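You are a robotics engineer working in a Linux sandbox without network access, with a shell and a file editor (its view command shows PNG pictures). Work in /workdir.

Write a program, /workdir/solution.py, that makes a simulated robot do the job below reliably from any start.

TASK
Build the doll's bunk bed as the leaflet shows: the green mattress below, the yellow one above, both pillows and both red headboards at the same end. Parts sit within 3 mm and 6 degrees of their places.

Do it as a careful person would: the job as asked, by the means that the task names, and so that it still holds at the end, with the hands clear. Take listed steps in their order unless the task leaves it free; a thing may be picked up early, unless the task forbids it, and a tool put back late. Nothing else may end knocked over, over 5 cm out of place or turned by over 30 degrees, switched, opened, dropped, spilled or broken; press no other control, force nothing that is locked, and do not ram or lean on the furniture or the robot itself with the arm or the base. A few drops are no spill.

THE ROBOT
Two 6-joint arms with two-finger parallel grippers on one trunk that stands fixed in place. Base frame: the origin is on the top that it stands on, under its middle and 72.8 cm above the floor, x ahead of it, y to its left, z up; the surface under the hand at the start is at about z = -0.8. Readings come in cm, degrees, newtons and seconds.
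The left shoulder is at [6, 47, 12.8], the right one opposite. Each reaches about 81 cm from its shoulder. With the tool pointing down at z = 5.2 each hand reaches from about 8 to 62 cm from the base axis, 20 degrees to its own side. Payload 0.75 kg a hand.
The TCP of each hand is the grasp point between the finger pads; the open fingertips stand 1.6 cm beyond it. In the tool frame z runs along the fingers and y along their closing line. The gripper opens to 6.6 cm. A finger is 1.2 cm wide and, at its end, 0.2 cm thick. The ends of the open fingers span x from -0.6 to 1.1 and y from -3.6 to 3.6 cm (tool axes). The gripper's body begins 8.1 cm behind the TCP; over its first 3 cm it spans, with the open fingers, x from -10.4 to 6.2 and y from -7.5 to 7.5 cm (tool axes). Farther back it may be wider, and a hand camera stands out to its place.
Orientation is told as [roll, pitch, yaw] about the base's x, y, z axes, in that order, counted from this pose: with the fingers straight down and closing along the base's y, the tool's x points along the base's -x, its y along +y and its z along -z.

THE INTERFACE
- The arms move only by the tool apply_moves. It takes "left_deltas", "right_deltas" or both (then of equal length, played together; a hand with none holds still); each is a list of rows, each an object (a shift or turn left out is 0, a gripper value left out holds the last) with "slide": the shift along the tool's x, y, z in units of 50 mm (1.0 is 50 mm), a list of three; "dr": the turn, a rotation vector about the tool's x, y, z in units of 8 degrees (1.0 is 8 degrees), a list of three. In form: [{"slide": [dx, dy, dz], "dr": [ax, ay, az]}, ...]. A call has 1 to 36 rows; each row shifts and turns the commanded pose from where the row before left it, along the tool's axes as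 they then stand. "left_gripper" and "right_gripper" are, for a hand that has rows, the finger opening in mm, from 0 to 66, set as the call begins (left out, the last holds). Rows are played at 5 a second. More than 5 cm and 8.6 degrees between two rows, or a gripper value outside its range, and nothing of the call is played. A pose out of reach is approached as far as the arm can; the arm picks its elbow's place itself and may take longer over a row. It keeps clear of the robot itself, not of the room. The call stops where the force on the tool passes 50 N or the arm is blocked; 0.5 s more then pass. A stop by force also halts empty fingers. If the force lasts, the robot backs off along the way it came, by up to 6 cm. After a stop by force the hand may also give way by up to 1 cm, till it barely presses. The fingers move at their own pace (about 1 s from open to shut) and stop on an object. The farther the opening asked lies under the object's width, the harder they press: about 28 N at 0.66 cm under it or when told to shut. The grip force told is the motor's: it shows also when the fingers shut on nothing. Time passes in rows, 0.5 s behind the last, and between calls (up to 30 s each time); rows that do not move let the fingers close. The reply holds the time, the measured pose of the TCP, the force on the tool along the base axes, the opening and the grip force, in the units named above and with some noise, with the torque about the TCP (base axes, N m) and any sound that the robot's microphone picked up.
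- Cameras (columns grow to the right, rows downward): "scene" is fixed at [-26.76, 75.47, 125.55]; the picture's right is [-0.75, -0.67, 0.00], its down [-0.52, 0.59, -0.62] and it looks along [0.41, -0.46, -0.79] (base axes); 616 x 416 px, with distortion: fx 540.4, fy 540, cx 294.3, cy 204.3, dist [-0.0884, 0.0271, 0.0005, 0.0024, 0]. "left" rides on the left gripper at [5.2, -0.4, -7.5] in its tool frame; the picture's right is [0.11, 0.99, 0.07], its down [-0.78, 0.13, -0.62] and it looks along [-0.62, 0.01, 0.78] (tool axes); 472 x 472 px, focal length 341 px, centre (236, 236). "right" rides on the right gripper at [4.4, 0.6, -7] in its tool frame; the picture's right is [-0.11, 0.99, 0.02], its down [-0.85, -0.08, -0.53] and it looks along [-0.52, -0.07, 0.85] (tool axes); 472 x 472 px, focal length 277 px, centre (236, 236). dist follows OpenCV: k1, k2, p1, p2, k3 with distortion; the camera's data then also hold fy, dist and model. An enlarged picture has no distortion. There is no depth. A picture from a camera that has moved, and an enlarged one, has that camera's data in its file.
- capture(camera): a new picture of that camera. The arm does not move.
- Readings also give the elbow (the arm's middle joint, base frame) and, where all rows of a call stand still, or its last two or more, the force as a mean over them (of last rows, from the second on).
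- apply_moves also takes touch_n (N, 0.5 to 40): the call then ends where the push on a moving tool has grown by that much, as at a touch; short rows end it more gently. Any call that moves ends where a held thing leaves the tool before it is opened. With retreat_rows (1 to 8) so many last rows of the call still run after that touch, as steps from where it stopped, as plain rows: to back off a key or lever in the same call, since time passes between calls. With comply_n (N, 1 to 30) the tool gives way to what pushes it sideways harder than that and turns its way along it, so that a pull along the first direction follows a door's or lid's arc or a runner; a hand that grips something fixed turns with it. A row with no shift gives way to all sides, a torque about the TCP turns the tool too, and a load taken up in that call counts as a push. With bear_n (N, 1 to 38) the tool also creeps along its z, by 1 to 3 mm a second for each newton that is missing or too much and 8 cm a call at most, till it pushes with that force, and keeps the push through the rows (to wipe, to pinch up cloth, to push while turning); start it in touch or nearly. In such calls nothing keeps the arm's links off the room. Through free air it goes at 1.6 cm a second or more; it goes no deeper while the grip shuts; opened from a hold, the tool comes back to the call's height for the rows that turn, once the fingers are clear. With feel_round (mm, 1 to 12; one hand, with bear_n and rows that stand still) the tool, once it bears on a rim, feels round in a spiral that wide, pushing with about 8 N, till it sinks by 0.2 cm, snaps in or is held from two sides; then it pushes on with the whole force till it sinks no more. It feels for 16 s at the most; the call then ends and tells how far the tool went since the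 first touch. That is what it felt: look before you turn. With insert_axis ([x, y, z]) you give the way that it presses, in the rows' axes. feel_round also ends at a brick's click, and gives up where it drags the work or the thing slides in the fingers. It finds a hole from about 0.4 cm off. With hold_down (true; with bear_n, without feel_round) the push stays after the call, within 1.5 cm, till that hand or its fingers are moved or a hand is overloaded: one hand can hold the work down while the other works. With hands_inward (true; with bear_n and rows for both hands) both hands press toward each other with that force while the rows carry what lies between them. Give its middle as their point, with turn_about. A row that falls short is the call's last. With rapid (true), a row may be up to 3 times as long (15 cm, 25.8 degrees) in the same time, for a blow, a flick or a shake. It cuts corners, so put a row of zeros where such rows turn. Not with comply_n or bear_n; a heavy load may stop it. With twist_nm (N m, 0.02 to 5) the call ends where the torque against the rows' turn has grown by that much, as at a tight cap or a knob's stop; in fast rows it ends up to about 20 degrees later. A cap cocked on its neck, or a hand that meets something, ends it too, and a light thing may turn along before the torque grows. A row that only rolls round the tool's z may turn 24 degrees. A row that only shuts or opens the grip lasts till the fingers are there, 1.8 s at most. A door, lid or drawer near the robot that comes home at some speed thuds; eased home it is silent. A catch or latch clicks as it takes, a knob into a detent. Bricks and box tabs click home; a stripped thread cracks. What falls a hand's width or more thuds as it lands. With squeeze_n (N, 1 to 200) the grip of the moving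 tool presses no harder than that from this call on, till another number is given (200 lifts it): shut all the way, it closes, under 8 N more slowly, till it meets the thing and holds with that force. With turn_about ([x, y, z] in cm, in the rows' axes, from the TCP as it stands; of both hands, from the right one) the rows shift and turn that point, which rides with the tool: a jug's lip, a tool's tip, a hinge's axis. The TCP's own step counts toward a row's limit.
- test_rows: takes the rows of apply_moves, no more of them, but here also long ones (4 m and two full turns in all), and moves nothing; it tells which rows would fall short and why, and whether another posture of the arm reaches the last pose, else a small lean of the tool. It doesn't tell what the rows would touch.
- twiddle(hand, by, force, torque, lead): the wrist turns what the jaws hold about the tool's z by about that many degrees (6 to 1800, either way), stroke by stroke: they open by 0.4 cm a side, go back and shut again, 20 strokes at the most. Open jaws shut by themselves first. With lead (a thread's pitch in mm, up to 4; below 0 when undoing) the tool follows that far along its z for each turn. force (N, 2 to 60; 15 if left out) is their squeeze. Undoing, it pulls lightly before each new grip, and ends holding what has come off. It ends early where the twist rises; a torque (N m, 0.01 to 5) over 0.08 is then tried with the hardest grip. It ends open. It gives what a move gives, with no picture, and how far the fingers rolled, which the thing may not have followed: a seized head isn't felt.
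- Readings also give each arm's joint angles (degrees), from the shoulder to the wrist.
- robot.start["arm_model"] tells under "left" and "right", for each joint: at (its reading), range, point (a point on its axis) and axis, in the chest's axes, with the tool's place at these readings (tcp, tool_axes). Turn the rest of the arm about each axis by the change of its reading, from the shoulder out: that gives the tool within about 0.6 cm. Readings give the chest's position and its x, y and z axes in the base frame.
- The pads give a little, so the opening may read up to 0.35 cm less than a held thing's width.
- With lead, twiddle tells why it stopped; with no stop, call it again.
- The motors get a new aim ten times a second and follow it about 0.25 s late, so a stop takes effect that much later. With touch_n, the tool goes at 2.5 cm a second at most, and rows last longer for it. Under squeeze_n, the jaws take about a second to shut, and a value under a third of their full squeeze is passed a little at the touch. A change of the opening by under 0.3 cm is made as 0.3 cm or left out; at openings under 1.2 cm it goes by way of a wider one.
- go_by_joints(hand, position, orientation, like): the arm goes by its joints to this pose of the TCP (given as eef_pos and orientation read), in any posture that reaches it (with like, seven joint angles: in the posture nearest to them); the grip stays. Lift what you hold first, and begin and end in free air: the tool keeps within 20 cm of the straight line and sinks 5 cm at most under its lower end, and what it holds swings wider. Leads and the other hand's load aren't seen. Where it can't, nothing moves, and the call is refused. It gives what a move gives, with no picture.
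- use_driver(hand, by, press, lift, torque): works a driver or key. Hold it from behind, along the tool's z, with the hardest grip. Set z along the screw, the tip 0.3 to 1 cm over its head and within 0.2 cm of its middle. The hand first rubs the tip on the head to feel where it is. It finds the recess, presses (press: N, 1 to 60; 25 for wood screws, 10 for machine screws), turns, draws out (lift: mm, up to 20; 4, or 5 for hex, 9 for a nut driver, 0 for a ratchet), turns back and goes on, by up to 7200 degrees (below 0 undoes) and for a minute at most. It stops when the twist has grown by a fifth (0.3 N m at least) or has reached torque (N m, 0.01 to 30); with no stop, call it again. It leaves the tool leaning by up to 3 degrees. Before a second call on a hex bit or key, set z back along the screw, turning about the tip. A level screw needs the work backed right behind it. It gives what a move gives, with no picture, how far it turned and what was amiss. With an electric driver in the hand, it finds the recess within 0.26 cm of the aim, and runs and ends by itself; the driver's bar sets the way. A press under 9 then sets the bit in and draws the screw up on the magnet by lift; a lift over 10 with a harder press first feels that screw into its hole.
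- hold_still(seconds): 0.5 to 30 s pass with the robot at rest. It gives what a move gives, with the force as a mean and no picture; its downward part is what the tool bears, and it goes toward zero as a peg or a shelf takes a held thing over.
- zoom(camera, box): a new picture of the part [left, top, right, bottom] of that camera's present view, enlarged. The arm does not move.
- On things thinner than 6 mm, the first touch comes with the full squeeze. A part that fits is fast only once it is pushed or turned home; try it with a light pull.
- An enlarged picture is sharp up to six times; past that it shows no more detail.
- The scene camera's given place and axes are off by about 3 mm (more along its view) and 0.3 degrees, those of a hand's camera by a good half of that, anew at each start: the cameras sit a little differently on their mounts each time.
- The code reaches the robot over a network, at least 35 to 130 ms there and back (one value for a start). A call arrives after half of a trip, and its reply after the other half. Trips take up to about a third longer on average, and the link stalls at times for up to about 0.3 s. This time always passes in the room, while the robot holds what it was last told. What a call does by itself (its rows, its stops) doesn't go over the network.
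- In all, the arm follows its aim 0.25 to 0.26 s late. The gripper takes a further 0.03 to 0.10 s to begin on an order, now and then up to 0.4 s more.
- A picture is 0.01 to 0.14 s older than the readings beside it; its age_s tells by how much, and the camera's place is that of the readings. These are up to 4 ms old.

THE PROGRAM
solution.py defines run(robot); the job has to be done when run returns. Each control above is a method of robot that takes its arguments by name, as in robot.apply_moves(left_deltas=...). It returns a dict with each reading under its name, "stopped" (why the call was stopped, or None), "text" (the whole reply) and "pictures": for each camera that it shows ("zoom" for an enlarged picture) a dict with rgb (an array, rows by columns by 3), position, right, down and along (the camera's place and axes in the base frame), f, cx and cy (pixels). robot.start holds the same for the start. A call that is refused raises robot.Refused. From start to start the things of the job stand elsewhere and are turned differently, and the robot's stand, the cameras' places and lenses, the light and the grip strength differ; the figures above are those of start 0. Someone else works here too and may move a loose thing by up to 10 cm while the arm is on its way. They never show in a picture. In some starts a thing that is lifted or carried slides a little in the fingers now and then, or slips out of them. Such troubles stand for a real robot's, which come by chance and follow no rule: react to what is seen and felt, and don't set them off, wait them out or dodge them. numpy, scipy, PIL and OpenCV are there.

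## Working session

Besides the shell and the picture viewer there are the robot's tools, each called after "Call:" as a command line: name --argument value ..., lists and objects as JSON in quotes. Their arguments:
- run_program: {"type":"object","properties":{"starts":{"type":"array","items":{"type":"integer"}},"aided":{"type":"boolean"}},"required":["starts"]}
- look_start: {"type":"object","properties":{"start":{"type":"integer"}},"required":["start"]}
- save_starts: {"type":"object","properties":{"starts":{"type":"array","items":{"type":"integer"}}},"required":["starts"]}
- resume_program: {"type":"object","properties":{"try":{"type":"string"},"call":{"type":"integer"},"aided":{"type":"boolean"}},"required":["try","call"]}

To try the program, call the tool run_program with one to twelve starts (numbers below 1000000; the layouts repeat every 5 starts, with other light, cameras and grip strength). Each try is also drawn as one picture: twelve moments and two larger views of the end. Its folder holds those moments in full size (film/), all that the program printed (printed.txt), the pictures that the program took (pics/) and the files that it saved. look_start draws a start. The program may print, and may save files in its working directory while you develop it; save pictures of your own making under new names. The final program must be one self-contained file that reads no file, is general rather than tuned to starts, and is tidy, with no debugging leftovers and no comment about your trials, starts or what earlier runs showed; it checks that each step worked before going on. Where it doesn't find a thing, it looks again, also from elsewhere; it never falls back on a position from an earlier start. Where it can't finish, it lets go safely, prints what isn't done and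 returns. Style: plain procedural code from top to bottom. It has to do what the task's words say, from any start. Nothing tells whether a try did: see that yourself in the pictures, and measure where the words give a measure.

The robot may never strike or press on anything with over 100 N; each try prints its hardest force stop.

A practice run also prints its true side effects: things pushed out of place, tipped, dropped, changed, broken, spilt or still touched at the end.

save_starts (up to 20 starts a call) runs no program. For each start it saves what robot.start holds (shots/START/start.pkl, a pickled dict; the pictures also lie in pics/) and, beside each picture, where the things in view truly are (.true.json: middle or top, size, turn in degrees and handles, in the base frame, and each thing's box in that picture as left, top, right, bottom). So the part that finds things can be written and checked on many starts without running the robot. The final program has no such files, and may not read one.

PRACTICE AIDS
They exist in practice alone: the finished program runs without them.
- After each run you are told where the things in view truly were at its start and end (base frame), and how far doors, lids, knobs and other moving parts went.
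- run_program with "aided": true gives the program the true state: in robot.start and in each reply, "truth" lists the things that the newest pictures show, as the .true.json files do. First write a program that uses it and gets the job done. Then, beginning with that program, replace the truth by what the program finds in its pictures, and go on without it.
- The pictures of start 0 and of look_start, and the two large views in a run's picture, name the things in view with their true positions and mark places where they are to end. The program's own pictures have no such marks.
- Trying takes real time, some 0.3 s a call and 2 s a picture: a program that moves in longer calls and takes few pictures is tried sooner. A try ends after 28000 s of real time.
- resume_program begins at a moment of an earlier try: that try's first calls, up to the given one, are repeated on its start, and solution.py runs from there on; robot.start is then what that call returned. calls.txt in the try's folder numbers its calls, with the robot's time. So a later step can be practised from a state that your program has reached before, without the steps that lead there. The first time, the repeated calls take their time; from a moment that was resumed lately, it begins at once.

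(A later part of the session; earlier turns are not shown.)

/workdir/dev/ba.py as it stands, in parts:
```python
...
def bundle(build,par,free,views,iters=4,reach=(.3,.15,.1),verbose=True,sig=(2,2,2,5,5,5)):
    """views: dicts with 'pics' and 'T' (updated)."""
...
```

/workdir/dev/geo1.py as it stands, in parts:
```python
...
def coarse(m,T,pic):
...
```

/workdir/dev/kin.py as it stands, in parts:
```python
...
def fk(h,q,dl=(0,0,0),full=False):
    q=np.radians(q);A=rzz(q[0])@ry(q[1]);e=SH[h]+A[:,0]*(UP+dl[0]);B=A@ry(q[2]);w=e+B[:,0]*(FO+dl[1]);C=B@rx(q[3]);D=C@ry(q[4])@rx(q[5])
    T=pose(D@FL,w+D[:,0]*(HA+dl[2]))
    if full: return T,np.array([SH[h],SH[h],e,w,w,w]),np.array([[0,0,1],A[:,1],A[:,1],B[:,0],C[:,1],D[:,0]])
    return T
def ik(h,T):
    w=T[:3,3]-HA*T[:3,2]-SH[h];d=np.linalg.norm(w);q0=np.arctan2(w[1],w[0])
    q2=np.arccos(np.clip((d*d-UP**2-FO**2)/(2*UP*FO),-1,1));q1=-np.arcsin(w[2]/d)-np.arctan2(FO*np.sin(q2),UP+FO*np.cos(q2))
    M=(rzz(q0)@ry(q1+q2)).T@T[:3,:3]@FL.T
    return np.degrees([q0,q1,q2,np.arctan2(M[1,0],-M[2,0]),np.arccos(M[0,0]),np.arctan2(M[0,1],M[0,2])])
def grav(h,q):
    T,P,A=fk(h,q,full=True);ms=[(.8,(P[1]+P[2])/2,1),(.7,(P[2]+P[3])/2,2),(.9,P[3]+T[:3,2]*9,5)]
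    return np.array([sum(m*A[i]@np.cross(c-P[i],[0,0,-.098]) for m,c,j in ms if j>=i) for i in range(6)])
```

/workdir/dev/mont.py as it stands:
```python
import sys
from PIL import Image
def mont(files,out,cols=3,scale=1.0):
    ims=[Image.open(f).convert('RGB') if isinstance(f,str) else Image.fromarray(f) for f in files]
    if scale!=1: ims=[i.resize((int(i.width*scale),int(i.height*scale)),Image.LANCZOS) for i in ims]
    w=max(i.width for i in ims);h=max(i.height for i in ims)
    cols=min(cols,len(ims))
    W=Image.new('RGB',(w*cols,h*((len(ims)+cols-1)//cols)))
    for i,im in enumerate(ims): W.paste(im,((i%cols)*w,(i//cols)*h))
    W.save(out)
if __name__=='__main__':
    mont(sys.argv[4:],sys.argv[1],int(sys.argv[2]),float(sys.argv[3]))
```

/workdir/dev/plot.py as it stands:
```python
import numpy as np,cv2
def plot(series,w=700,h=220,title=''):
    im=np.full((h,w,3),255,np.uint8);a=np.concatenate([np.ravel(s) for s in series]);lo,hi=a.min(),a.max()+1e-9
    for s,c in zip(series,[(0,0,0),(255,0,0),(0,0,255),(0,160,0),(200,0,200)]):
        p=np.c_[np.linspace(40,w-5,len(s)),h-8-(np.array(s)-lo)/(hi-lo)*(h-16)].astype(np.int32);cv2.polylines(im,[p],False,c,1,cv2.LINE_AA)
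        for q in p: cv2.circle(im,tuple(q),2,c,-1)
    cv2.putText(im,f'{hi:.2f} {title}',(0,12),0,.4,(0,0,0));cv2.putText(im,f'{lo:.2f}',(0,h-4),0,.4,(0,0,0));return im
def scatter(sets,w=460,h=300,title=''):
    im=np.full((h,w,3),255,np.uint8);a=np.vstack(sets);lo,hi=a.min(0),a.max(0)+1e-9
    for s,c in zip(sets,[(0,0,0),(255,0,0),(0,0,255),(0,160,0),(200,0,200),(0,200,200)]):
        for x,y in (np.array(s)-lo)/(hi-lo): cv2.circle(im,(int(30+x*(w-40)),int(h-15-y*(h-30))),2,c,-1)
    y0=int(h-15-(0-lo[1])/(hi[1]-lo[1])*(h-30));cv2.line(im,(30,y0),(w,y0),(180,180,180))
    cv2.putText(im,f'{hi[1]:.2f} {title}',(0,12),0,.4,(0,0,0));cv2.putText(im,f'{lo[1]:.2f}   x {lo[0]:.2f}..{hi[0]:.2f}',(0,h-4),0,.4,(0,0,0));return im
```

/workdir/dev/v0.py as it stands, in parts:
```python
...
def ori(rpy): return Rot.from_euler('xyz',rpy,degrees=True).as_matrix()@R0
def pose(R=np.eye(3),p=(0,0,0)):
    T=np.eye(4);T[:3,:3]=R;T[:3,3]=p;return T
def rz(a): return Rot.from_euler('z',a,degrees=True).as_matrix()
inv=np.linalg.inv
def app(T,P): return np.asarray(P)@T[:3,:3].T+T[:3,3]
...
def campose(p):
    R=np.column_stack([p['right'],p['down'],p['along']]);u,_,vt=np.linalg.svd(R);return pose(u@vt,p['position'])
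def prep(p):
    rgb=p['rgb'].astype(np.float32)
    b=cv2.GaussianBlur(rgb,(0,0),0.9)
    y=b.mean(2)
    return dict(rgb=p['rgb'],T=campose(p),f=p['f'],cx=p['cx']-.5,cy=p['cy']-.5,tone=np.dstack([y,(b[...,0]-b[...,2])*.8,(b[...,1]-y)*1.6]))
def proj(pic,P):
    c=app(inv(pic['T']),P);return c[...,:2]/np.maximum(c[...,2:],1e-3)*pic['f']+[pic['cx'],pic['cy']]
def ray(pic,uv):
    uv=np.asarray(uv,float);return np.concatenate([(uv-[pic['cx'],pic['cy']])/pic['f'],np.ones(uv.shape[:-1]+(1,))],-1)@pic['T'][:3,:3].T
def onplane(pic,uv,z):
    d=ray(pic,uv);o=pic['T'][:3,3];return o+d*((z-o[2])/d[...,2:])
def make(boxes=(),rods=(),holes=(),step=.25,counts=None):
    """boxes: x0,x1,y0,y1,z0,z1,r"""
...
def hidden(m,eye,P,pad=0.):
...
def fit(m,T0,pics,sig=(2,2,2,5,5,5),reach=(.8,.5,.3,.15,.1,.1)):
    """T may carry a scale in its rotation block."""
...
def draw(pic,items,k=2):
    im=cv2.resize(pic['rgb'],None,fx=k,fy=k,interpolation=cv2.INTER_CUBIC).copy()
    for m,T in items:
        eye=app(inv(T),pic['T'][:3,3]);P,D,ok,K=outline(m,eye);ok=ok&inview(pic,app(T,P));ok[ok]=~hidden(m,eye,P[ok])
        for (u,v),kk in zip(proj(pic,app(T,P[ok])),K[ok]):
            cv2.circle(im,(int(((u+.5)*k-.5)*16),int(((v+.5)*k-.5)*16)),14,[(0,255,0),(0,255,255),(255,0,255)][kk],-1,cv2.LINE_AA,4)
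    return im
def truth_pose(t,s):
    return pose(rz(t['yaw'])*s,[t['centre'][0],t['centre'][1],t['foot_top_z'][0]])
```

View /workdir/pics/m.png

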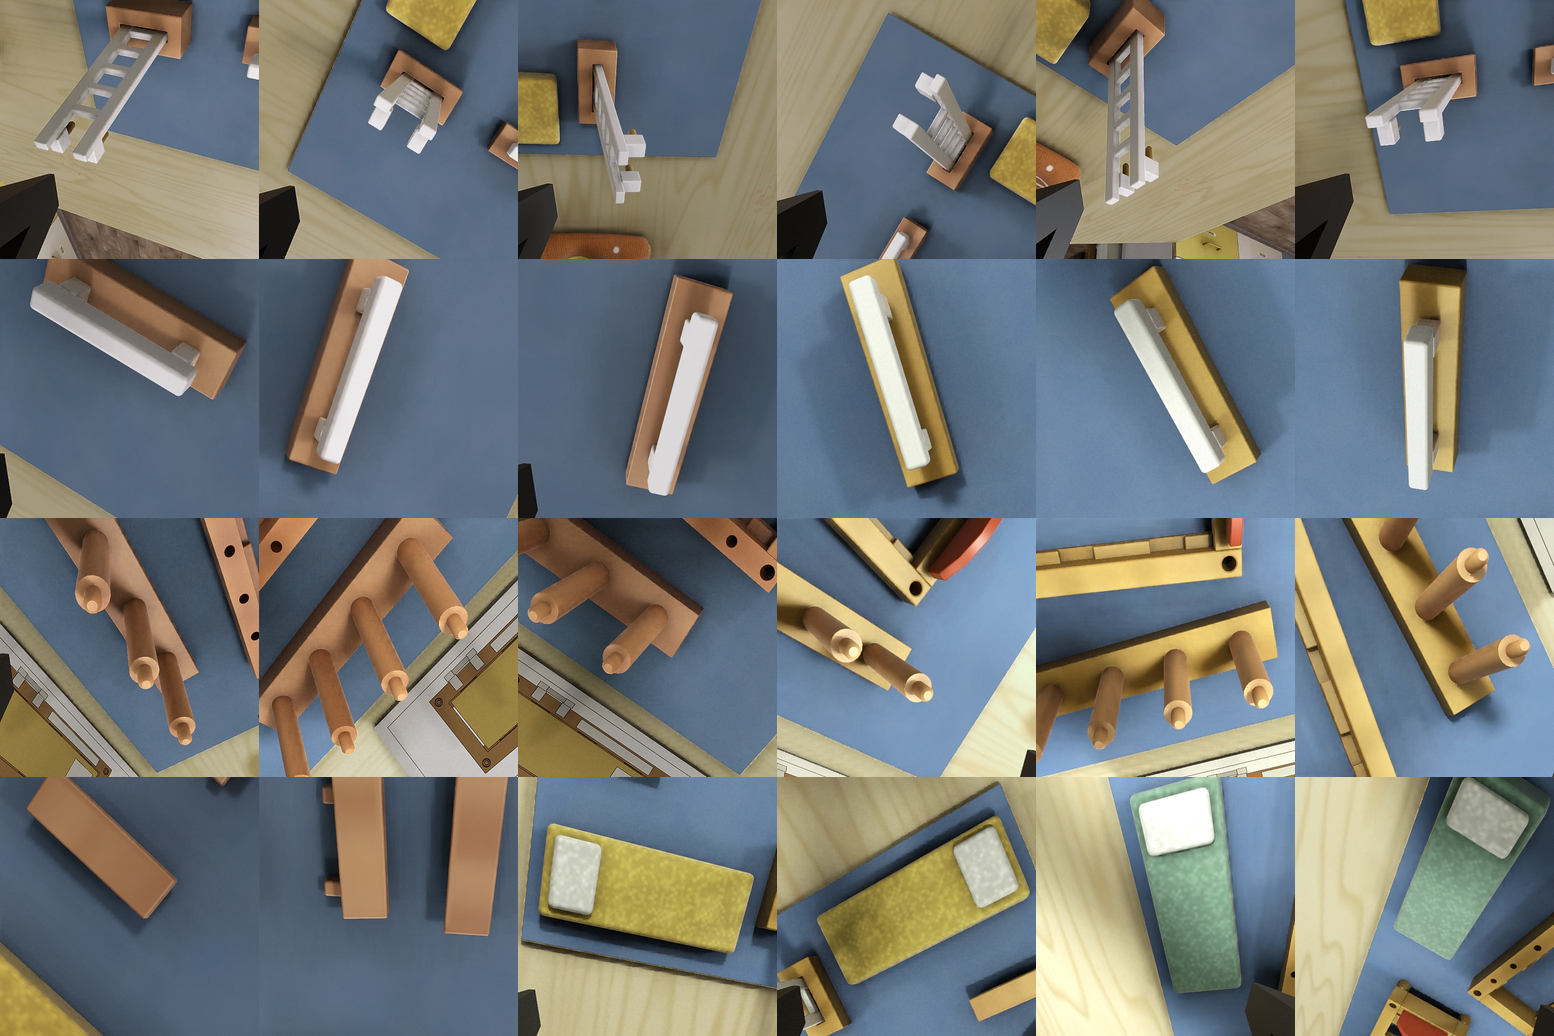

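```bash
cd /workdir/dev
cat > geo3.py <<'EOF'
from ba import *
from kin import *
from geo1 import coarse
from mont import mont
from scipy.optimize import least_squares
np.set_printoptions(suppress=True,linewidth=170)
def rails(h,r): return [(-8.9,8.9,3,4.4,-h,0,r),(-8.9,8.9,-4.4,-3,-h,0,r),(7.5,8.9,-3,3,-h,0,r),(-8.9,-7.5,-3,3,-h,0,r)]
CORN=[(a*8.2,c*3.7) for a in(-1,1) for c in(-1,1)]
def lower(p,counts=None):
    r=p['r'];b=rails(p['h'],r)+[(x-.9,x+.9,-3,3,p['sb'],p['st'],r) for x in(-5,0,5)]+[(7.8,8.6,-p['by'],p['by'],0,p['bh'],r)]
    return make(b,holes=[(x,y,0,p['hr']) for x,y in CORN],counts=counts)
def upper(p,counts=None):
    r=p['r'];b=rails(p['h'],r)+[(7.8,8.6,-2.7,2.7,0,1.5,r)]
    for y0,y1 in((p['ly'],3),(-3,-p['ly'])):
        b+=[(-7.5,7.5,y0,y1,p['lb'],p['lt'],r)];w=p['pw']
        b+=[(x0,x1,y0,y1,p['lt'],p['kt'],r) for x0,x1 in((-7.5,-5-w),(-5+w,-w),(w,5-w),(5+w,7.5))]
    return make(b,holes=[(x,y,0,p['hr']) for x,y in CORN]+[(p[k],p['sy'],0,p['sr']) for k in('s1','s2','s3','s4')],counts=counts)
def post(p,counts=None): return make(rods=[(0,0,p['R'],0,p['H']),(0,0,p['r'],p['H'],p['H']+.9)])
def slat(p,counts=None): return make([(-.9,.9,-p['L'],p['L'],0,p['H'],p['r'])],counts=counts)
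def matt(p,counts=None): return make([(-7.3,7.3,-p['W'],p['W'],0,p['H'],p['r']),(p['x0'],p['x1'],-p['pw'],p['pw'],p['H']-.3,p['ph'],p['r2'])],counts=counts)
def guard(p,counts=None):
    return make([(-4,4,-p['W'],p['W'],p['z0'],2.8,p['r'])]+[(s*p['lx']-p['lw'],s*p['lx']+p['lw'],-p['ld'],p['ld'],p['zb'],p['z0']+.1,p['r2']) for s in(-1,1)],counts=counts,step=.15)
def ladder(p,counts=None):
    b=[]
    for s in(-1,1):
        x=s*p['x'];b+=[(x-p['w'],x+p['w'],-p['d'],p['d'],0,14.35,p['r']),(x-p['hw'],x+p['hw'],p['hy'],-p['d']+.1,p['h0'],p['h1'],p['r'])]
    b+=[(-p['x'],p['x'],-p['rd'],p['rd'],p['z0']+i*p['dz']-p['rh'],p['z0']+i*p['dz']+p['rh'],p['r']) for i in range(5)]
    return make(b,rods=[(s*p['x'],p['py'],p['pr'],p['h0']-.9,p['h0']) for s in(-1,1)],counts=counts,step=.15)
B={'lower bunk frame':(lower,dict(r=.04,h=2,sb=-1.6,st=-.8,by=2.7,bh=1.5,hr=.365),3.6),
'upper bunk frame':(upper,dict(r=.04,h=2.4,ly=2.4,lb=-2.4,lt=-1.8,kt=-1.3,pw=1.0,hr=.365,s1=5.5,s2=-.5,s3=-3.2,s4=-5.8,sy=3.7,sr=.27),2.4),
'bed post':(post,dict(R=.7,H=7.2,r=.3),1.2),'bed slat':(slat,dict(L=2.95,H=.8,r=.05),0),
'green mattress':(matt,dict(W=2.85,H=2,r=.3,x0=3.9,x1=6.8,pw=2.2,ph=2.7,r2=.25),0),
'guard rail':(guard,dict(W=.5,z0=1.4,r=.1,lx=3,lw=.5,ld=.45,zb=0,r2=.05),1.2),
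'bunk ladder':(ladder,dict(x=1.35,w=.45,d=.3,r=.04,hw=.4,hy=-1.55,h0=12.4,h1=13.9,rd=.25,z0=2,dz=2.2,rh=.3,py=-1.05,pr=.22),0)}
B['yellow mattress']=B['green mattress']
def tp(t,s):
    T=truth_pose(t,s)@pose(rz(180),[0,0,B[t['name']][2]])
    if t['name']=='bunk ladder': T=T@pose(p=[0,.6,0])
    return T
def camtrue(h,x,q,mount): return fk(h,q+x[:6])@pose(Rot.from_rotvec(x[9:12],degrees=True).as_matrix(),x[6:9])@mount
if __name__=='__main__':
  V=[]
  for run,s in(('008_start9',.961),('008_start10',.939),('008_start12',.981)):
    L=pickle.load(open(f'../runs/{run}/log.pkl','rb'));st=L['start']
    for h in('left','right'):
        mount=inv(pose(ori(st[h+'_orientation']),st[h+'_eef_pos']))@campose(st['pictures'][h]);W=[]
        for e in L['log']:
            if e['h']!=h: continue
            pic=prep(e['pic']);pic['mask']=cv2.dilate(cv2.morphologyEx((pic['rgb'].max(2)<45).astype(np.uint8),cv2.MORPH_OPEN,np.ones((25,25))),np.ones((9,9)))>0
            W.append(dict(run=run,h=h,name=e['thing']['name'],thing=e['thing'],pics=[pic],Tt=tp(e['thing'],s),q=ik(h,pic['T']@inv(mount)),mount=mount,s=s))
        x=np.zeros(12);used=[]
        for names in(['lower bunk frame'],['upper bunk frame','yellow mattress','green mattress']):
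            for v in W:
                if v['name'] not in names: continue
                m=B[v['name']][0](B[v['name']][1]);pic=v['pics'][0]
                T,q=max([fit(m,T,[pic]) for T in coarse(m,v['Tt'],pic)],key=lambda a:a[1]['frac']);T,q=fit(m,T,[pic])
                if q['frac']>.6: used.append((v,inv(pic['T'])@T))
            def err(x):
                o=[]
                for v,Tc in used:
                    T=camtrue(h,x,v['q'],v['mount'])@Tc;k=3 if 'matt' in v['name'] else 1
                    o.append(np.r_[(T[:3,3]-v['Tt'][:3,3])/.1,Rot.from_matrix(T[:3,:3]@inv(v['Tt'][:3,:3])).as_rotvec(degrees=True)/.4]/k)
                return np.r_[np.ravel(o),x/np.r_[1,3,3,4,4,2,.3,.3,.3,.3,.3,.3]]
            x=least_squares(err,x,loss='soft_l1').x
            for v in W: v['pics'][0]['T']=camtrue(h,x,v['q'],v['mount'])
        print(run,h,len(used),x.round(2));V+=W
  for v in V: v['T']=v['Tt'].copy();del v['pics'][0]['tone']
  pickle.dump(V,open('views.pkl','wb'))
EOF
time python3 geo3.py; cat > geo4.py <<'EOF'
from geo3 import *
V=pickle.load(open('views.pkl','rb'));ims=[];P={}
def tone(pic):
    b=cv2.GaussianBlur(pic['rgb'].astype(np.float32),(0,0),0.9);y=b.mean(2);pic['tone']=np.dstack([y,(b[...,0]-b[...,2])*.8,(b[...,1]-y)*1.6])
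for n,(f,p,z) in B.items():
    W=[v for v in V if v['name']==n]
    for v in W: tone(v['pics'][0]);v['sig']=(.5,.5,.1,.5,.5,1) if n!='bunk ladder' else (.5,.5,.1,3,3,2)
    print(n);P[n]=bundle(f,p,list(p),W,7);m=f(P[n]);print('   ',np.sort([v['frac'] for v in W]).round(2)[::3])
    if n in('upper bunk frame','bed post','green mattress','guard rail','bunk ladder'):
        for v in ([W[0],W[4]] if n=='bunk ladder' else W[1:2] if n=='bed post' else W[:1]): ims.append(draw(v['pics'][0],[(m,v['T'])],1.25))
    for v in W: del v['pics'][0]['tone']
mont(ims,'../pics/m.png',3);pickle.dump((V,P),open('views2.pkl','wb'))
EOF
time python3 geo4.py
```

```text
008_start9 left 23 [-1.26  0.03 -0.75  2.73  0.34  2.24  0.13  0.03 -0.41  0.17  0.19  0.03]
008_start9 right 10 [ 2.66 -0.21 -0.22 -5.13 -1.86  0.9  -0.15  0.35 -0.25  0.2  -0.21  0.02]
008_start10 left 23 [ 2.88  0.19 -0.84 -4.29  3.23  2.36 -0.08 -0.01 -0.16  0.2  -0.14  0.03]
008_start10 right 10 [ 0.46 -0.27 -0.08 -1.46 -0.07  1.94 -0.19  0.22  0.2   0.18  0.05  0.03]
008_start12 left 23 [-2.24  0.78 -0.96  4.9  -0.12 -5.44  0.05  0.02 -0.49 -0.25  0.31 -0.04]
008_start12 right 10 [-1.38 -0.12 -0.19  2.41  1.81  0.7   0.08  0.19 -0.24 -0.01  0.19  0.01]
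lower bunk frame
6 0.909 0.252 r=0.027 h=1.929 sb=-1.515 st=-0.783 by=2.614 bh=1.383 hr=0.382
    [0.8  0.87 0.89 0.89 0.9  0.91 0.91 0.92 0.92 0.93 0.95 0.96]
upper bunk frame
6 0.909 0.287 r=-0.004 h=1.909 ly=2.357 lb=-1.928 lt=-1.639 kt=-1.122 pw=0.993 hr=0.371 s1=5.607 s2=-0.396 s3=-3.198 s4=-5.801 sy=3.701 sr=0.263
    [0.83 0.86 0.87 0.88 0.9  0.91 0.91 0.92 0.93 0.94 0.95 0.95]
bed post
6 0.958 0.249 R=0.706 H=7.339 r=0.353
    [0.89 0.94 0.95 0.96 0.98 0.99]
bed slat
6 1.0 0.234 L=2.953 H=0.795 r=0.067
    [0.96 0.98 0.99 1.   1.  ]
green mattress
6 0.979 0.266 W=2.852 H=1.889 r=0.210 x0=3.719 x1=6.679 pw=2.185 ph=2.648 r2=0.057
    [0.85 0.93 0.97 0.98 0.99]
guard rail
6 0.945 0.311 W=0.504 z0=1.485 r=0.085 lx=3.017 lw=0.489 ld=0.534 zb=-0.038 r2=0.039
    [0.72 0.87 0.91 0.92 0.95 0.96 0.98 1.  ]
bunk ladder
6 0.696 0.56 x=1.419 w=0.447 d=0.341 r=0.132 hw=0.461 hy=-1.600 h0=12.146 h1=13.504 rd=0.292 z0=1.954 dz=2.180 rh=0.266 py=-1.124 pr=0.215
    [0.29 0.42 0.46 0.57 0.65 0.71 0.73 0.8  0.82 0.84]
yellow mattress
6 0.895 0.21 W=2.850 H=1.922 r=0.408 x0=3.724 x1=6.701 pw=2.200 ph=2.745 r2=0.446
    [0.73 0.84 0.92 1.  ]
real	0m29.452s
user	0m29.011s
sys	0m0.640s

real	0m19.822s
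user	0m19.696s
sys	0m0.316s
```

View /workdir/pics/m.png

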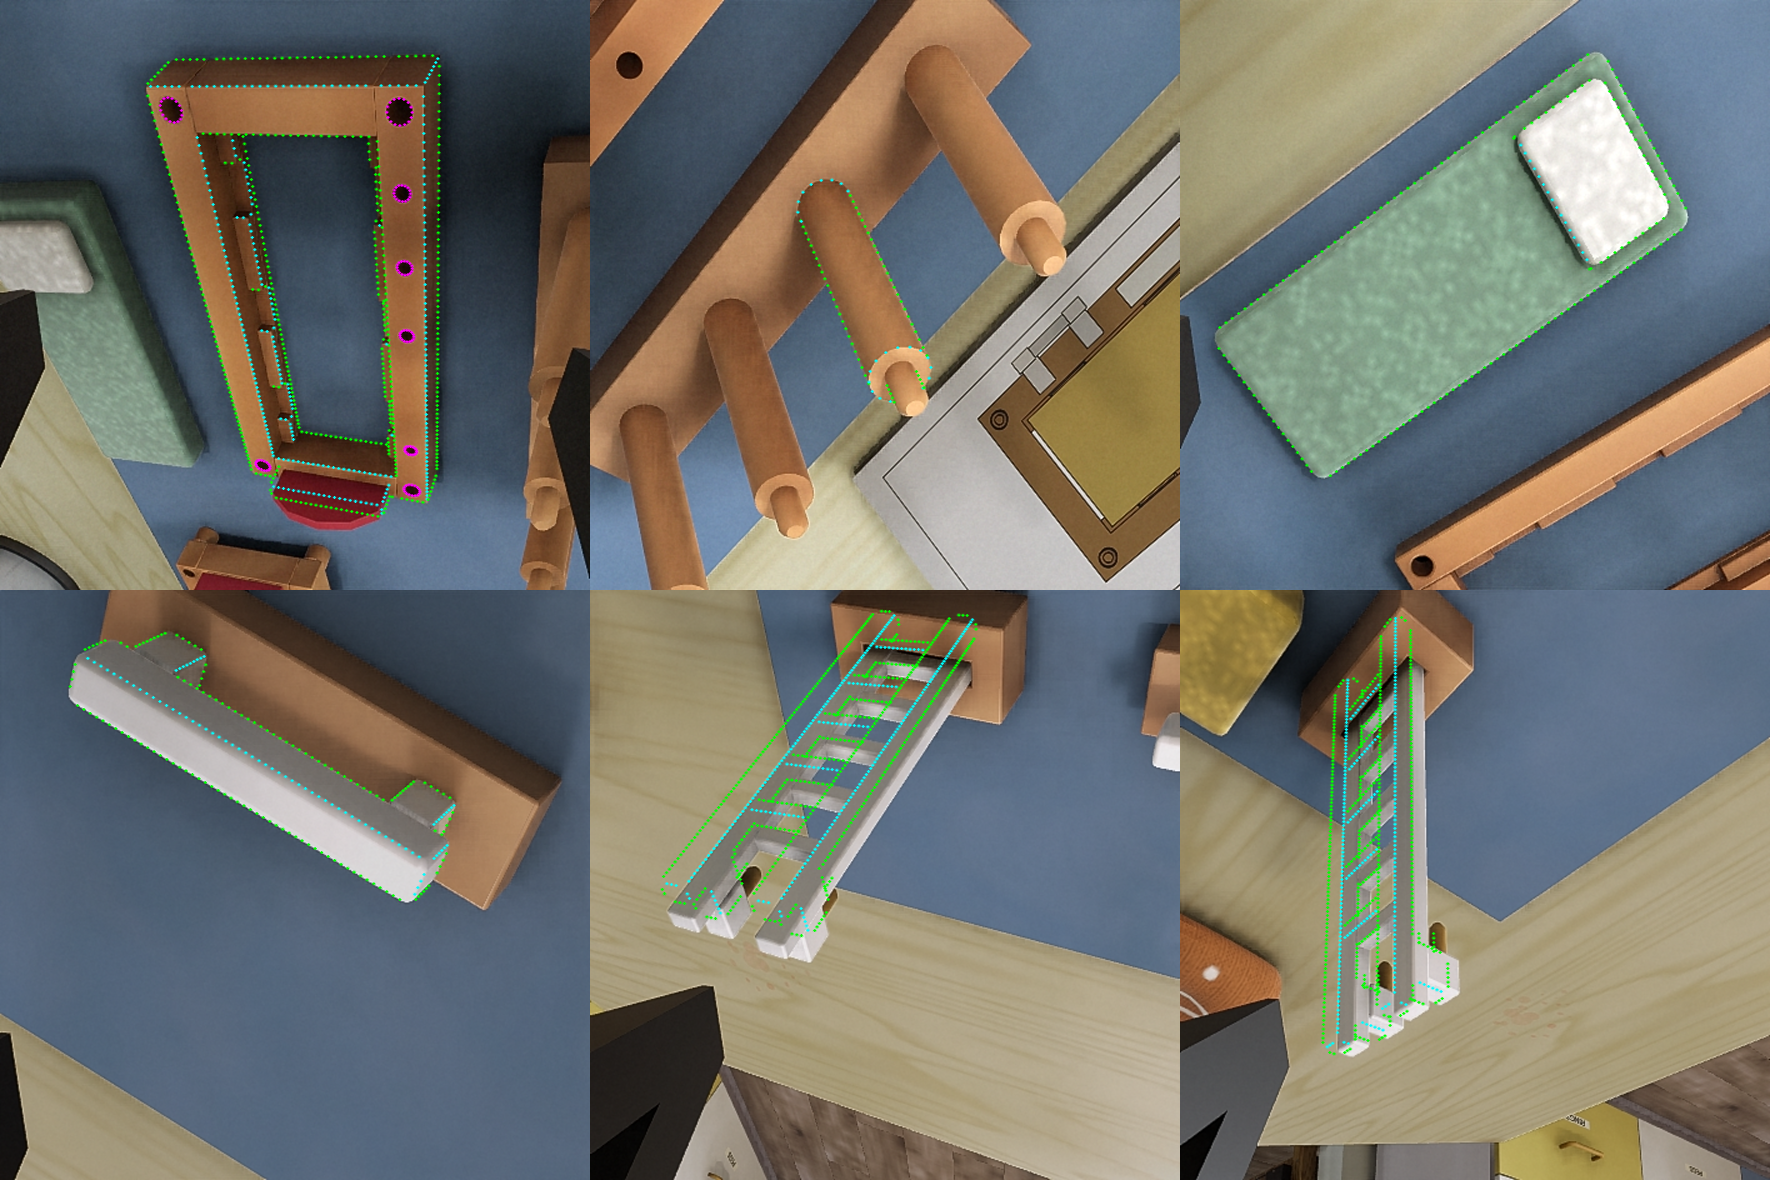

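```bash
cd /workdir/dev
cat > cal2.py <<'EOF'
from geo3 import *
res=pickle.load(open('cal2.pkl','rb'));m=lower(dict(r=.03,h=2,sb=-1.55,st=-.8,by=2.7,bh=1.4,hr=.372))
import os
if not os.path.exists('cal3.pkl'):
    for r in res:
        pic=prep(r['pic']);r['T'],q=fit(m,r['T']@pose(p=[0,0,3.6]),[pic]);r['frac']=q['frac'];r['H']=q['H'];r['Tt']=r['Tt']@pose(p=[0,0,3.2]);r['cam']=pic['T'];r['age']=r['pic']['age_s'];del r['pic']
    pickle.dump(res,open('cal3.pkl','wb'))
res=pickle.load(open('cal3.pkl','rb'))
for run in ('004_start2','004_start3','004_start5'):
  for h in('left','right'):
    D=[r for r in res if r['run']==run and r['hand']==h]
    Ms=[inv(pose(ori(r['read'][h+'_orientation']),r['read'][h+'_eef_pos']))@r['cam'] for r in D];mount=pose(Rot.from_matrix([M[:3,:3] for M in Ms]).mean().as_matrix(),np.mean([M[:3,3] for M in Ms],0))
    pq=np.zeros(6)
    for r in D: r['q']=ik(h,r['cam']@inv(mount));r['g']=grav(h,r['q']);r['dir']=np.sign(r['q']-pq);pq=r['q'];r['Wt']=np.linalg.cholesky(inv(inv(r['H'])+np.diag([.01]*3+[3e-4]*3)**2)).T
    D=[r for r in D if r['frac']>.75 and r['q'][2]>10]
    qm=np.mean([r['q'] for r in D],0);gm=np.mean([r['g'] for r in D],0)
    names=dict(off=(6,4),tool=(3,.5),toolr=(3,.3),shift=(3,.5),yaw=(1,1),sc=(1,.01),grav=(6,1),gear=(6,.02),fric=(6,.3),baser=(2,1),dl=(2,.2))
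    for use in ([],['baser'],['grav'],['gear'],['fric'],['dl'],['baser','grav'],['baser','grav','gear','fric']):
        full=['off','shift','sc','tool','toolr','yaw']+use
        def un(x):
            p={k:np.zeros(n) for k,(n,s) in names.items()};i=0
            for k in full: n,s=names[k];p[k]=x[i:i+n]*s;i+=n
            return p
        def err(x):
            p=un(x);o=[]
            for r in D:
                C=fk(h,r['q']+p['off']+p['grav']*(r['g']-gm)+p['gear']*(r['q']-qm)+p['fric']*r['dir'],np.r_[p['dl'],0])@mount@pose(Rot.from_rotvec(p['toolr'],degrees=True).as_matrix(),mount[:3,:3].T@p['tool'])
                F=pose(Rot.from_rotvec(np.r_[p['baser'],p['yaw']],degrees=True).as_matrix()@r['Tt'][:3,:3],r['Tt'][:3,3]+p['shift'])
                X=inv(C)@F;X[:3,3]/=1+p['sc'];X=r['cam']@X
                o.append(np.r_[X[:3,3]-r['T'][:3,3],Rot.from_matrix(X[:3,:3]@inv(r['T'][:3,:3])).as_rotvec()])
            return np.array(o)
        s=least_squares(lambda x:np.r_[np.ravel([r['Wt']@e for r,e in zip(D,err(x))]),x],np.zeros(sum(names[k][0] for k in full)),loss='soft_l1',f_scale=2)
        print(run[-1],h,use,round(s.cost),(err(s.x).std(0)*[1,1,1,57,57,57]).round(3))
        if len(use)==4 : print('   ',' '.join(f'{k}={v.round(2)}' for k,v in un(s.x).items() if k in full))
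EOF
time python3 cal2.py
```

```text
2 left [] 68 [0.012 0.015 0.022 0.093 0.181 0.029]
2 left ['baser'] 49 [0.012 0.013 0.019 0.093 0.172 0.033]
2 left ['grav'] 64 [0.012 0.014 0.022 0.1   0.181 0.03 ]
2 left ['gear'] 59 [0.011 0.013 0.021 0.115 0.177 0.026]
2 left ['fric'] 66 [0.012 0.015 0.02  0.094 0.183 0.03 ]
2 left ['dl'] 67 [0.012 0.015 0.021 0.092 0.18  0.03 ]
2 left ['baser', 'grav'] 46 [0.012 0.012 0.019 0.096 0.17  0.031]
2 left ['baser', 'grav', 'gear', 'fric'] 39 [0.01  0.01  0.016 0.106 0.17  0.027]
    off=[-1.93  0.26 -0.82  4.97 -0.43 -4.37] tool=[-0.07  0.1  -0.08] toolr=[ 0.06  0.03 -0.01] shift=[0.14 0.1  0.47] yaw=[-0.48] sc=[0.01] grav=[-0.    0.09  0.02  0.05  0.06  0.  ] gear=[ 0.   -0.    0.01  0.    0.    0.  ] fric=[-0.   -0.01 -0.   -0.01  0.01 -0.  ] baser=[-0.56  0.09]
2 right [] 54 [0.016 0.023 0.036 0.146 0.215 0.034]
2 right ['baser'] 49 [0.016 0.023 0.036 0.14  0.208 0.034]
2 right ['grav'] 53 [0.015 0.024 0.037 0.144 0.213 0.034]
2 right ['gear'] 52 [0.015 0.024 0.036 0.142 0.21  0.036]
2 right ['fric'] 51 [0.015 0.022 0.034 0.142 0.217 0.034]
2 right ['dl'] 54 [0.016 0.023 0.036 0.146 0.215 0.034]
2 right ['baser', 'grav'] 47 [0.014 0.024 0.037 0.136 0.203 0.034]
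2 right ['baser', 'grav', 'gear', 'fric'] 43 [0.013 0.023 0.035 0.131 0.201 0.035]
    off=[-1.15  0.15  0.01  2.34  1.41  1.66] tool=[-0.02  0.19  0.1 ] toolr=[0.01 0.1  0.08] shift=[-0.1   0.22 -0.08] yaw=[-0.57] sc=[-0.01] grav=[ 0.   -0.04 -0.05  0.59  0.    0.  ] gear=[-0.   -0.   -0.    0.01 -0.   -0.  ] fric=[ 0.   -0.   -0.02  0.   -0.02 -0.  ] baser=[0.07 0.18]
3 left [] 611 [0.09  0.193 0.213 0.39  0.24  0.058]
3 left ['baser'] 592 [0.091 0.192 0.213 0.393 0.223 0.055]
3 left ['grav'] 596 [0.085 0.184 0.21  0.407 0.264 0.057]
3 left ['gear'] 592 [0.086 0.184 0.216 0.387 0.257 0.044]
3 left ['fric'] 600 [0.088 0.191 0.212 0.393 0.242 0.054]
3 left ['dl'] 608 [0.089 0.191 0.218 0.386 0.243 0.057]
3 left ['baser', 'grav'] 566 [0.085 0.179 0.207 0.41  0.224 0.056]
3 left ['baser', 'grav', 'gear', 'fric'] 536 [0.074 0.16  0.202 0.375 0.221 0.041]
    off=[ 0.02 -0.38 -0.57  1.86  1.93  1.73] tool=[-0.14  0.06  0.08] toolr=[-0.12 -0.04 -0.02] shift=[-0.04 -0.07  0.57] yaw=[0.2] sc=[0.01] grav=[ 0.   -0.16 -0.22  0.63  1.29  0.  ] gear=[0.   0.01 0.01 0.01 0.01 0.  ] fric=[-0.02 -0.02 -0.02 -0.01 -0.01 -0.02] baser=[-1.   -0.58]
3 right [] 69 [0.011 0.016 0.027 0.122 0.204 0.038]
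3 right ['baser'] 47 [0.009 0.012 0.023 0.111 0.224 0.034]
3 right ['grav'] 64 [0.011 0.014 0.024 0.124 0.206 0.037]
3 right ['gear'] 63 [0.011 0.013 0.024 0.121 0.204 0.038]
3 right ['fric'] 65 [0.012 0.015 0.025 0.124 0.205 0.04 ]
3 right ['dl'] 66 [0.011 0.015 0.025 0.121 0.203 0.037]
3 right ['baser', 'grav'] 43 [0.008 0.012 0.022 0.106 0.21  0.034]
3 right ['baser', 'grav', 'gear', 'fric'] 41 [0.008 0.011 0.021 0.107 0.214 0.029]
    off=[-1.24  0.27  0.03  3.58  0.09  3.4 ] tool=[0.03 0.06 0.01] toolr=[ 0.01 -0.03 -0.  ] shift=[-0.03  0.27 -0.12] yaw=[-0.34] sc=[-0.] grav=[-0.    0.04 -0.06 -0.41  0.14  0.  ] gear=[-0. -0.  0. -0. -0.  0.] fric=[-0.    0.01  0.02 -0.    0.01 -0.01] baser=[-0.03  0.38]
5 left [] 69 [0.016 0.013 0.019 0.121 0.186 0.06 ]
5 left ['baser'] 56 [0.017 0.013 0.014 0.116 0.177 0.056]
5 left ['grav'] 63 [0.016 0.014 0.018 0.122 0.207 0.053]
5 left ['gear'] 62 [0.015 0.014 0.018 0.124 0.203 0.055]
5 left ['fric'] 63 [0.014 0.015 0.019 0.117 0.188 0.05 ]
5 left ['dl'] 64 [0.015 0.015 0.018 0.12  0.193 0.054]
5 left ['baser', 'grav'] 53 [0.016 0.013 0.015 0.117 0.195 0.054]
5 left ['baser', 'grav', 'gear', 'fric'] 45 [0.013 0.013 0.015 0.122 0.192 0.048]
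    off=[ 2.3  -0.06  0.45 -4.48  2.65  0.58] tool=[-0.26 -0.04  0.28] toolr=[ 0.03 -0.07 -0.04] shift=[-0.34 -0.08 -0.21] yaw=[1.12] sc=[-0.] grav=[-0.    0.12 -0.09  0.24 -0.23 -0.  ] gear=[ 0.   -0.01 -0.    0.   -0.    0.  ] fric=[0.   0.   0.01 0.01 0.01 0.02] baser=[0.1  0.32]
5 right [] 59 [0.017 0.013 0.035 0.138 0.261 0.032]
5 right ['baser'] 53 [0.016 0.013 0.035 0.144 0.257 0.031]
5 right ['grav'] 54 [0.016 0.013 0.034 0.141 0.248 0.032]
5 right ['gear'] 54 [0.016 0.013 0.034 0.144 0.241 0.029]
5 right ['fric'] 56 [0.017 0.013 0.032 0.138 0.264 0.032]
5 right ['dl'] 57 [0.017 0.014 0.034 0.137 0.263 0.033]
5 right ['baser', 'grav'] 49 [0.015 0.013 0.034 0.146 0.251 0.031]
5 right ['baser', 'grav', 'gear', 'fric'] 40 [0.013 0.012 0.033 0.145 0.24  0.03 ]
    off=[ 0.43 -0.07 -0.01 -1.55  0.01  1.76] tool=[-0.03 -0.19 -0.19] toolr=[-0.01 -0.01  0.01] shift=[ 0.05 -0.16 -0.07] yaw=[0.37] sc=[0.] grav=[-0.    0.06 -0.06  0.78  0.24 -0.  ] gear=[0.   0.   0.   0.01 0.   0.  ] fric=[-0.01 -0.02 -0.02 -0.02 -0.01 -0.  ] baser=[-0.06 -0.21]
real	0m47.727s
user	0m47.722s
sys	0m0.168s
```

```bash
cd /workdir/dev
cat > col1.py <<'EOF'
from geo3 import *
from plot import scatter
V,P=pickle.load(open('views2.pkl','rb'));rng=np.random.default_rng(0);ims=[]
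for run in ('008_start9','008_start10','008_start12'):
  for h in('left','right'):
    S={k:[np.zeros((0,3))] for k in('board','wood','red','matt','white','table')}
    for v in V:
        if v['run']!=run or v['h']!=h or v['frac']<.8: continue
        pic=v['pics'][0];m=B[v['name']][0](P[v['name']]);uv=rng.integers(0,472,(1500,2));Ti=inv(v['T']);eye=app(Ti,pic['T'][:3,3]);far=app(Ti,pic['T'][:3,3]+ray(pic,uv)*100)
        c=cv2.GaussianBlur(pic['rgb'],(0,0),1)[uv[:,1],uv[:,0]].astype(float);ok=~pic['mask'][uv[:,1],uv[:,0]];ins=hidden(m,eye,far,-.05)&ok
        if 'frame' in v['name']:
            i=7 if 'lower' in v['name'] else 4;hb=hidden(dict(boxes=m['boxes'][i:i+1],rods=[]),eye,far,-.1);S['red'].append(c[hb&ok]);S['wood'].append(c[ins&~hb][::3])
            g=app(Ti,onplane(pic,uv,v['thing']['foot_top_z'][0]));S['board'].append(c[ok&~hidden(m,eye,far,.3)&(abs(g[:,0])<7)&(abs(g[:,1])<6)][::2])
        elif 'matt' in v['name']:
            hb=hidden(dict(boxes=m['boxes'][1:],rods=[]),eye,far,-.1);S['white'].append(c[hb&ok]);S['matt'].append(c[ins&~hb][::2])
        elif v['name'] in('guard rail','bunk ladder'): S['white'].append(c[ins])
        else: S['wood'].append(c[ins])
        g=onplane(pic,uv,0);S['table'].append(c[ok&(g[:,0]<13)&(g[:,0]>5)][:200])
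    f=lambda c:np.clip(np.c_[np.log((c[:,0]+6)/(c[:,1]+6)),np.log((c[:,2]+6)/(c[:,1]+6))],[-.8,-1.6],[1.5,.6])
    ims.append(scatter([np.vstack([f(np.vstack(S[k])),[[-.8,-1.6],[1.5,.6]]]) for k in('wood','red','board','matt','white','table')],title=run+h,w=500,h=400))
mont(ims,'../pics/m.png',3)
mont([pickle.load(open(f'../shots/{s}/start.pkl','rb'))['pictures'][h]['rgb'][:300] for s in range(20) for h in('right','left')],'../pics/m2.png',8,.42)
EOF
python3 col1.py
```

```text
(no output)
```

View /workdir/pics/m.png

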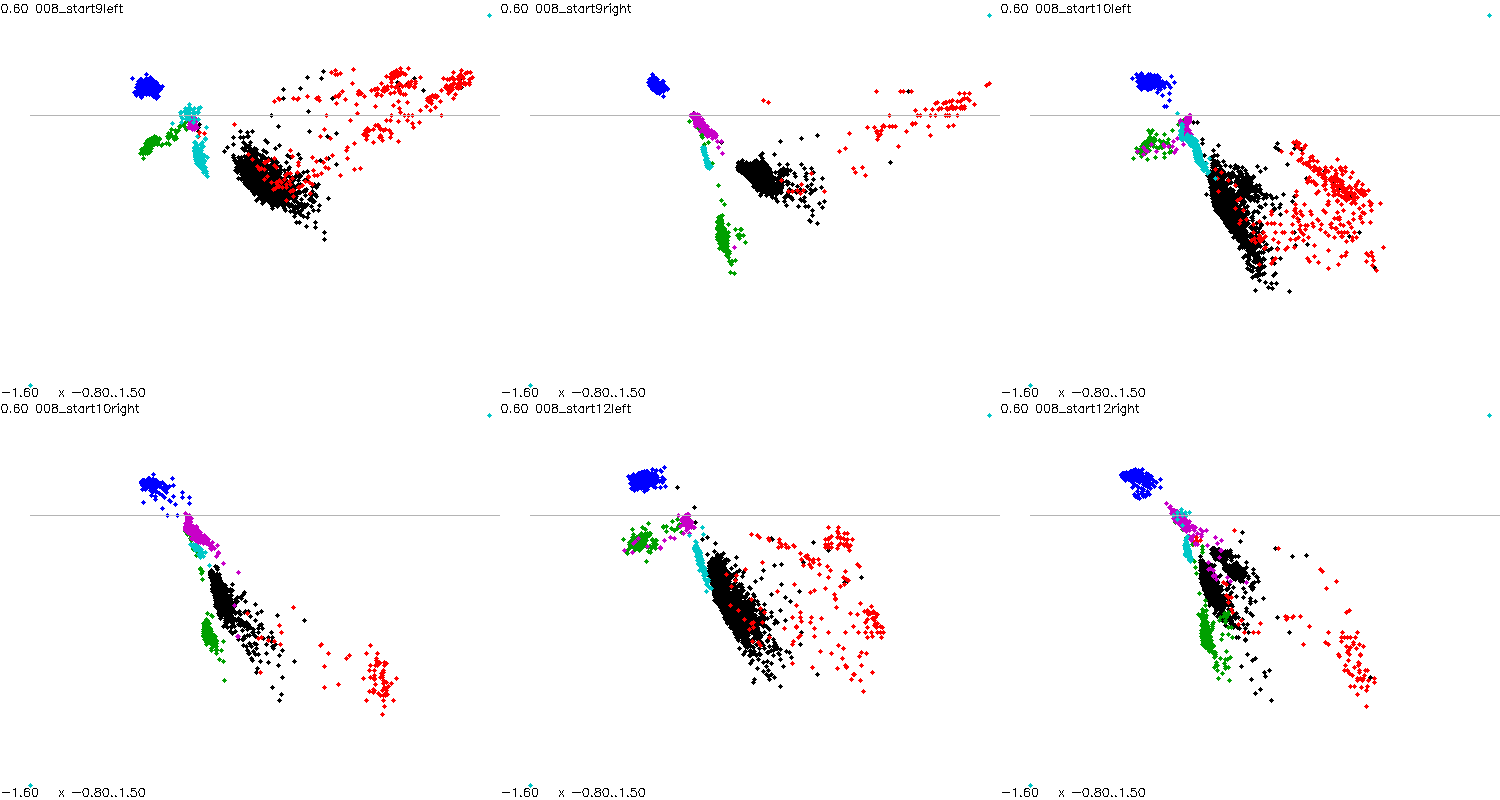

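View /workdir/pics/m2.png

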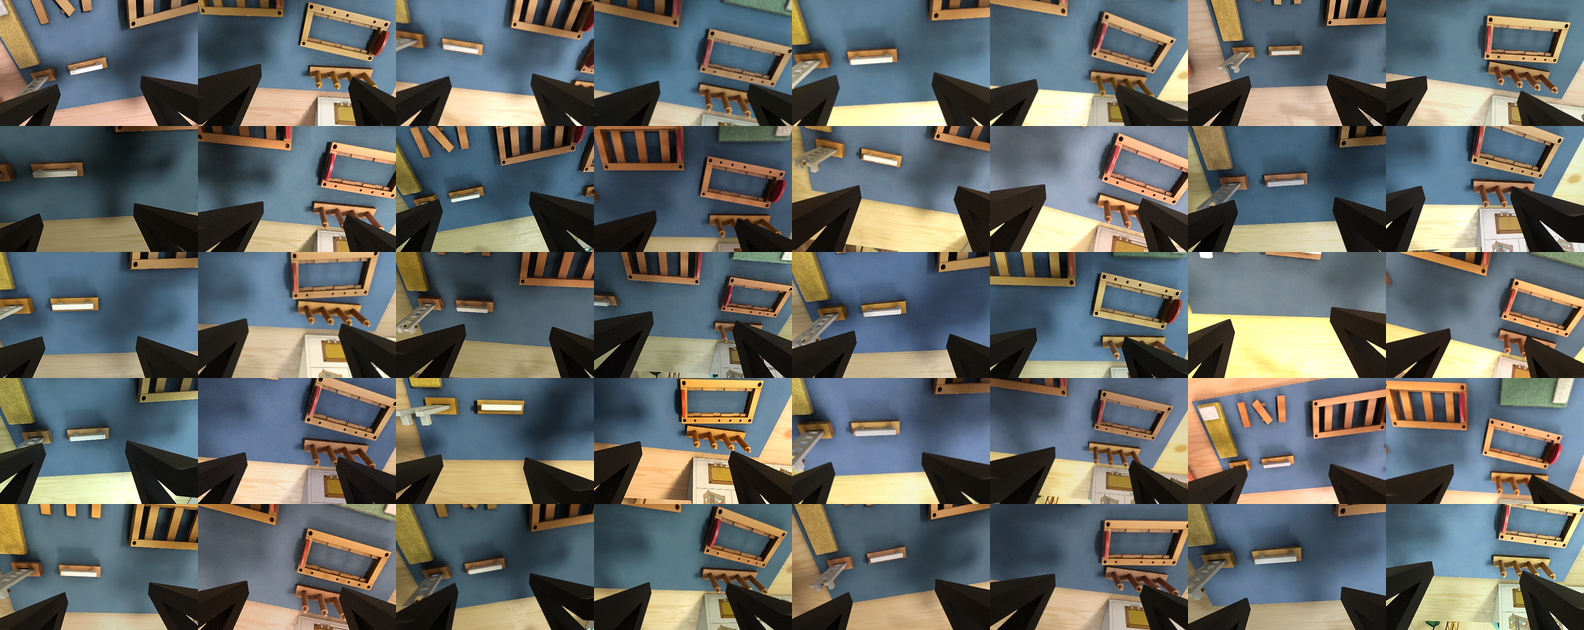

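```bash
cd /workdir/dev && cat > mounts.py <<'EOF'
from kin import *
from mont import mont
np.set_printoptions(suppress=True,linewidth=170)
A=[];ims=[]
for s in range(20):
    st=pickle.load(open(f'../shots/{s}/start.pkl','rb'))
    for h in('left','right'):
        tool=pose(ori(st[h+'_orientation']),st[h+'_eef_pos']);p=prep(st['pictures'][h]);M=inv(tool)@p['T'];a=M[:3,2]
        c=p['rgb'][:170].reshape(-1,3).astype(float)+6;l=np.log(c[:,[0,2]]/c[:,1:2]);b=np.median(l[l[:,1]>l[:,0]],0)
        A.append(np.r_[M[:3,3],np.degrees([np.arctan2(-a[0],a[2]),np.arcsin(a[1]),np.arcsin(M[1,1])]),p['f'],np.degrees(np.arctan2(-a[0],a[2])-np.arctan(236/p['f'])),b,b[1]-b[0],st[h+'_eef_pos'],np.abs(fk(h,ik(h,tool),full=True)[1][2]-st[h+'_elbow']).max(),st['arm_model'][h]['point'][1],st['chest position'][2]])
        if s in(0,11,14):
            im=cv2.resize(p['rgb'],None,fx=1,fy=1)
            for sg in(-1,1):
                for P in([(x,sg*y,z) for x in(-.6,.6,1.1) for y in(3.3,3.5) for z in(1.6,)]+[(x,sg*3.3,z) for x in(-1,0,1) for z in(0,-2,-4)]):
                    u,v=proj(p,app(tool,P));cv2.circle(im,(int(u*16),int(v*16)),16,(0,255,0),-1,cv2.LINE_AA,4)
            ims.append(im[100:])
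A=np.array(A);print('x y z pitch side roll f topedge lr lb diff, start pos, elbow err, shoulder');print(A.min(0).round(2));print(A.mean(0).round(2));print(A.max(0).round(2));print(np.sort(A[:,7]).round(0));print(np.sort(A[:,10]).round(2))
mont(ims,'../pics/m.png',3)
EOF
python3 mounts.py
```

```text
x y z pitch side roll f topedge lr lb diff, start pos, elbow err, shoulder
[  4.36  -0.86  -7.56  30.05  -5.46  -7.41 274.2   -9.04  -0.36   0.06   0.14  26.82 -26.02  22.52   0.01   6.   -47.     0.    12.78]
[  4.85  -0.04  -7.18  34.65   0.55   0.98 304.1   -3.25  -0.23   0.15   0.38  32.24  -1.28  24.71   0.05   6.     0.     0.    12.8 ]
[  5.39   0.77  -6.87  39.76   5.77   8.63 342.     3.66  -0.06   0.26   0.55  37.82  17.31  29.93   0.08   6.    47.     0.    12.82]
[-9. -9. -9. -8. -7. -7. -6. -6. -6. -6. -5. -5. -5. -5. -5. -5. -5. -5. -4. -4. -4. -4. -3. -2. -2. -2. -2. -1. -1. -1. -0. -0.  0.  1.  1.  1.  1.  2.  2.  4.]
[0.14 0.17 0.19 0.23 0.27 0.29 0.29 0.31 0.32 0.32 0.33 0.34 0.35 0.36 0.36 0.37 0.37 0.37 0.37 0.39 0.39 0.39 0.39 0.4  0.4  0.41 0.41 0.42 0.42 0.43 0.43 0.46 0.48
 0.48 0.48 0.48 0.5  0.52 0.53 0.55]
```

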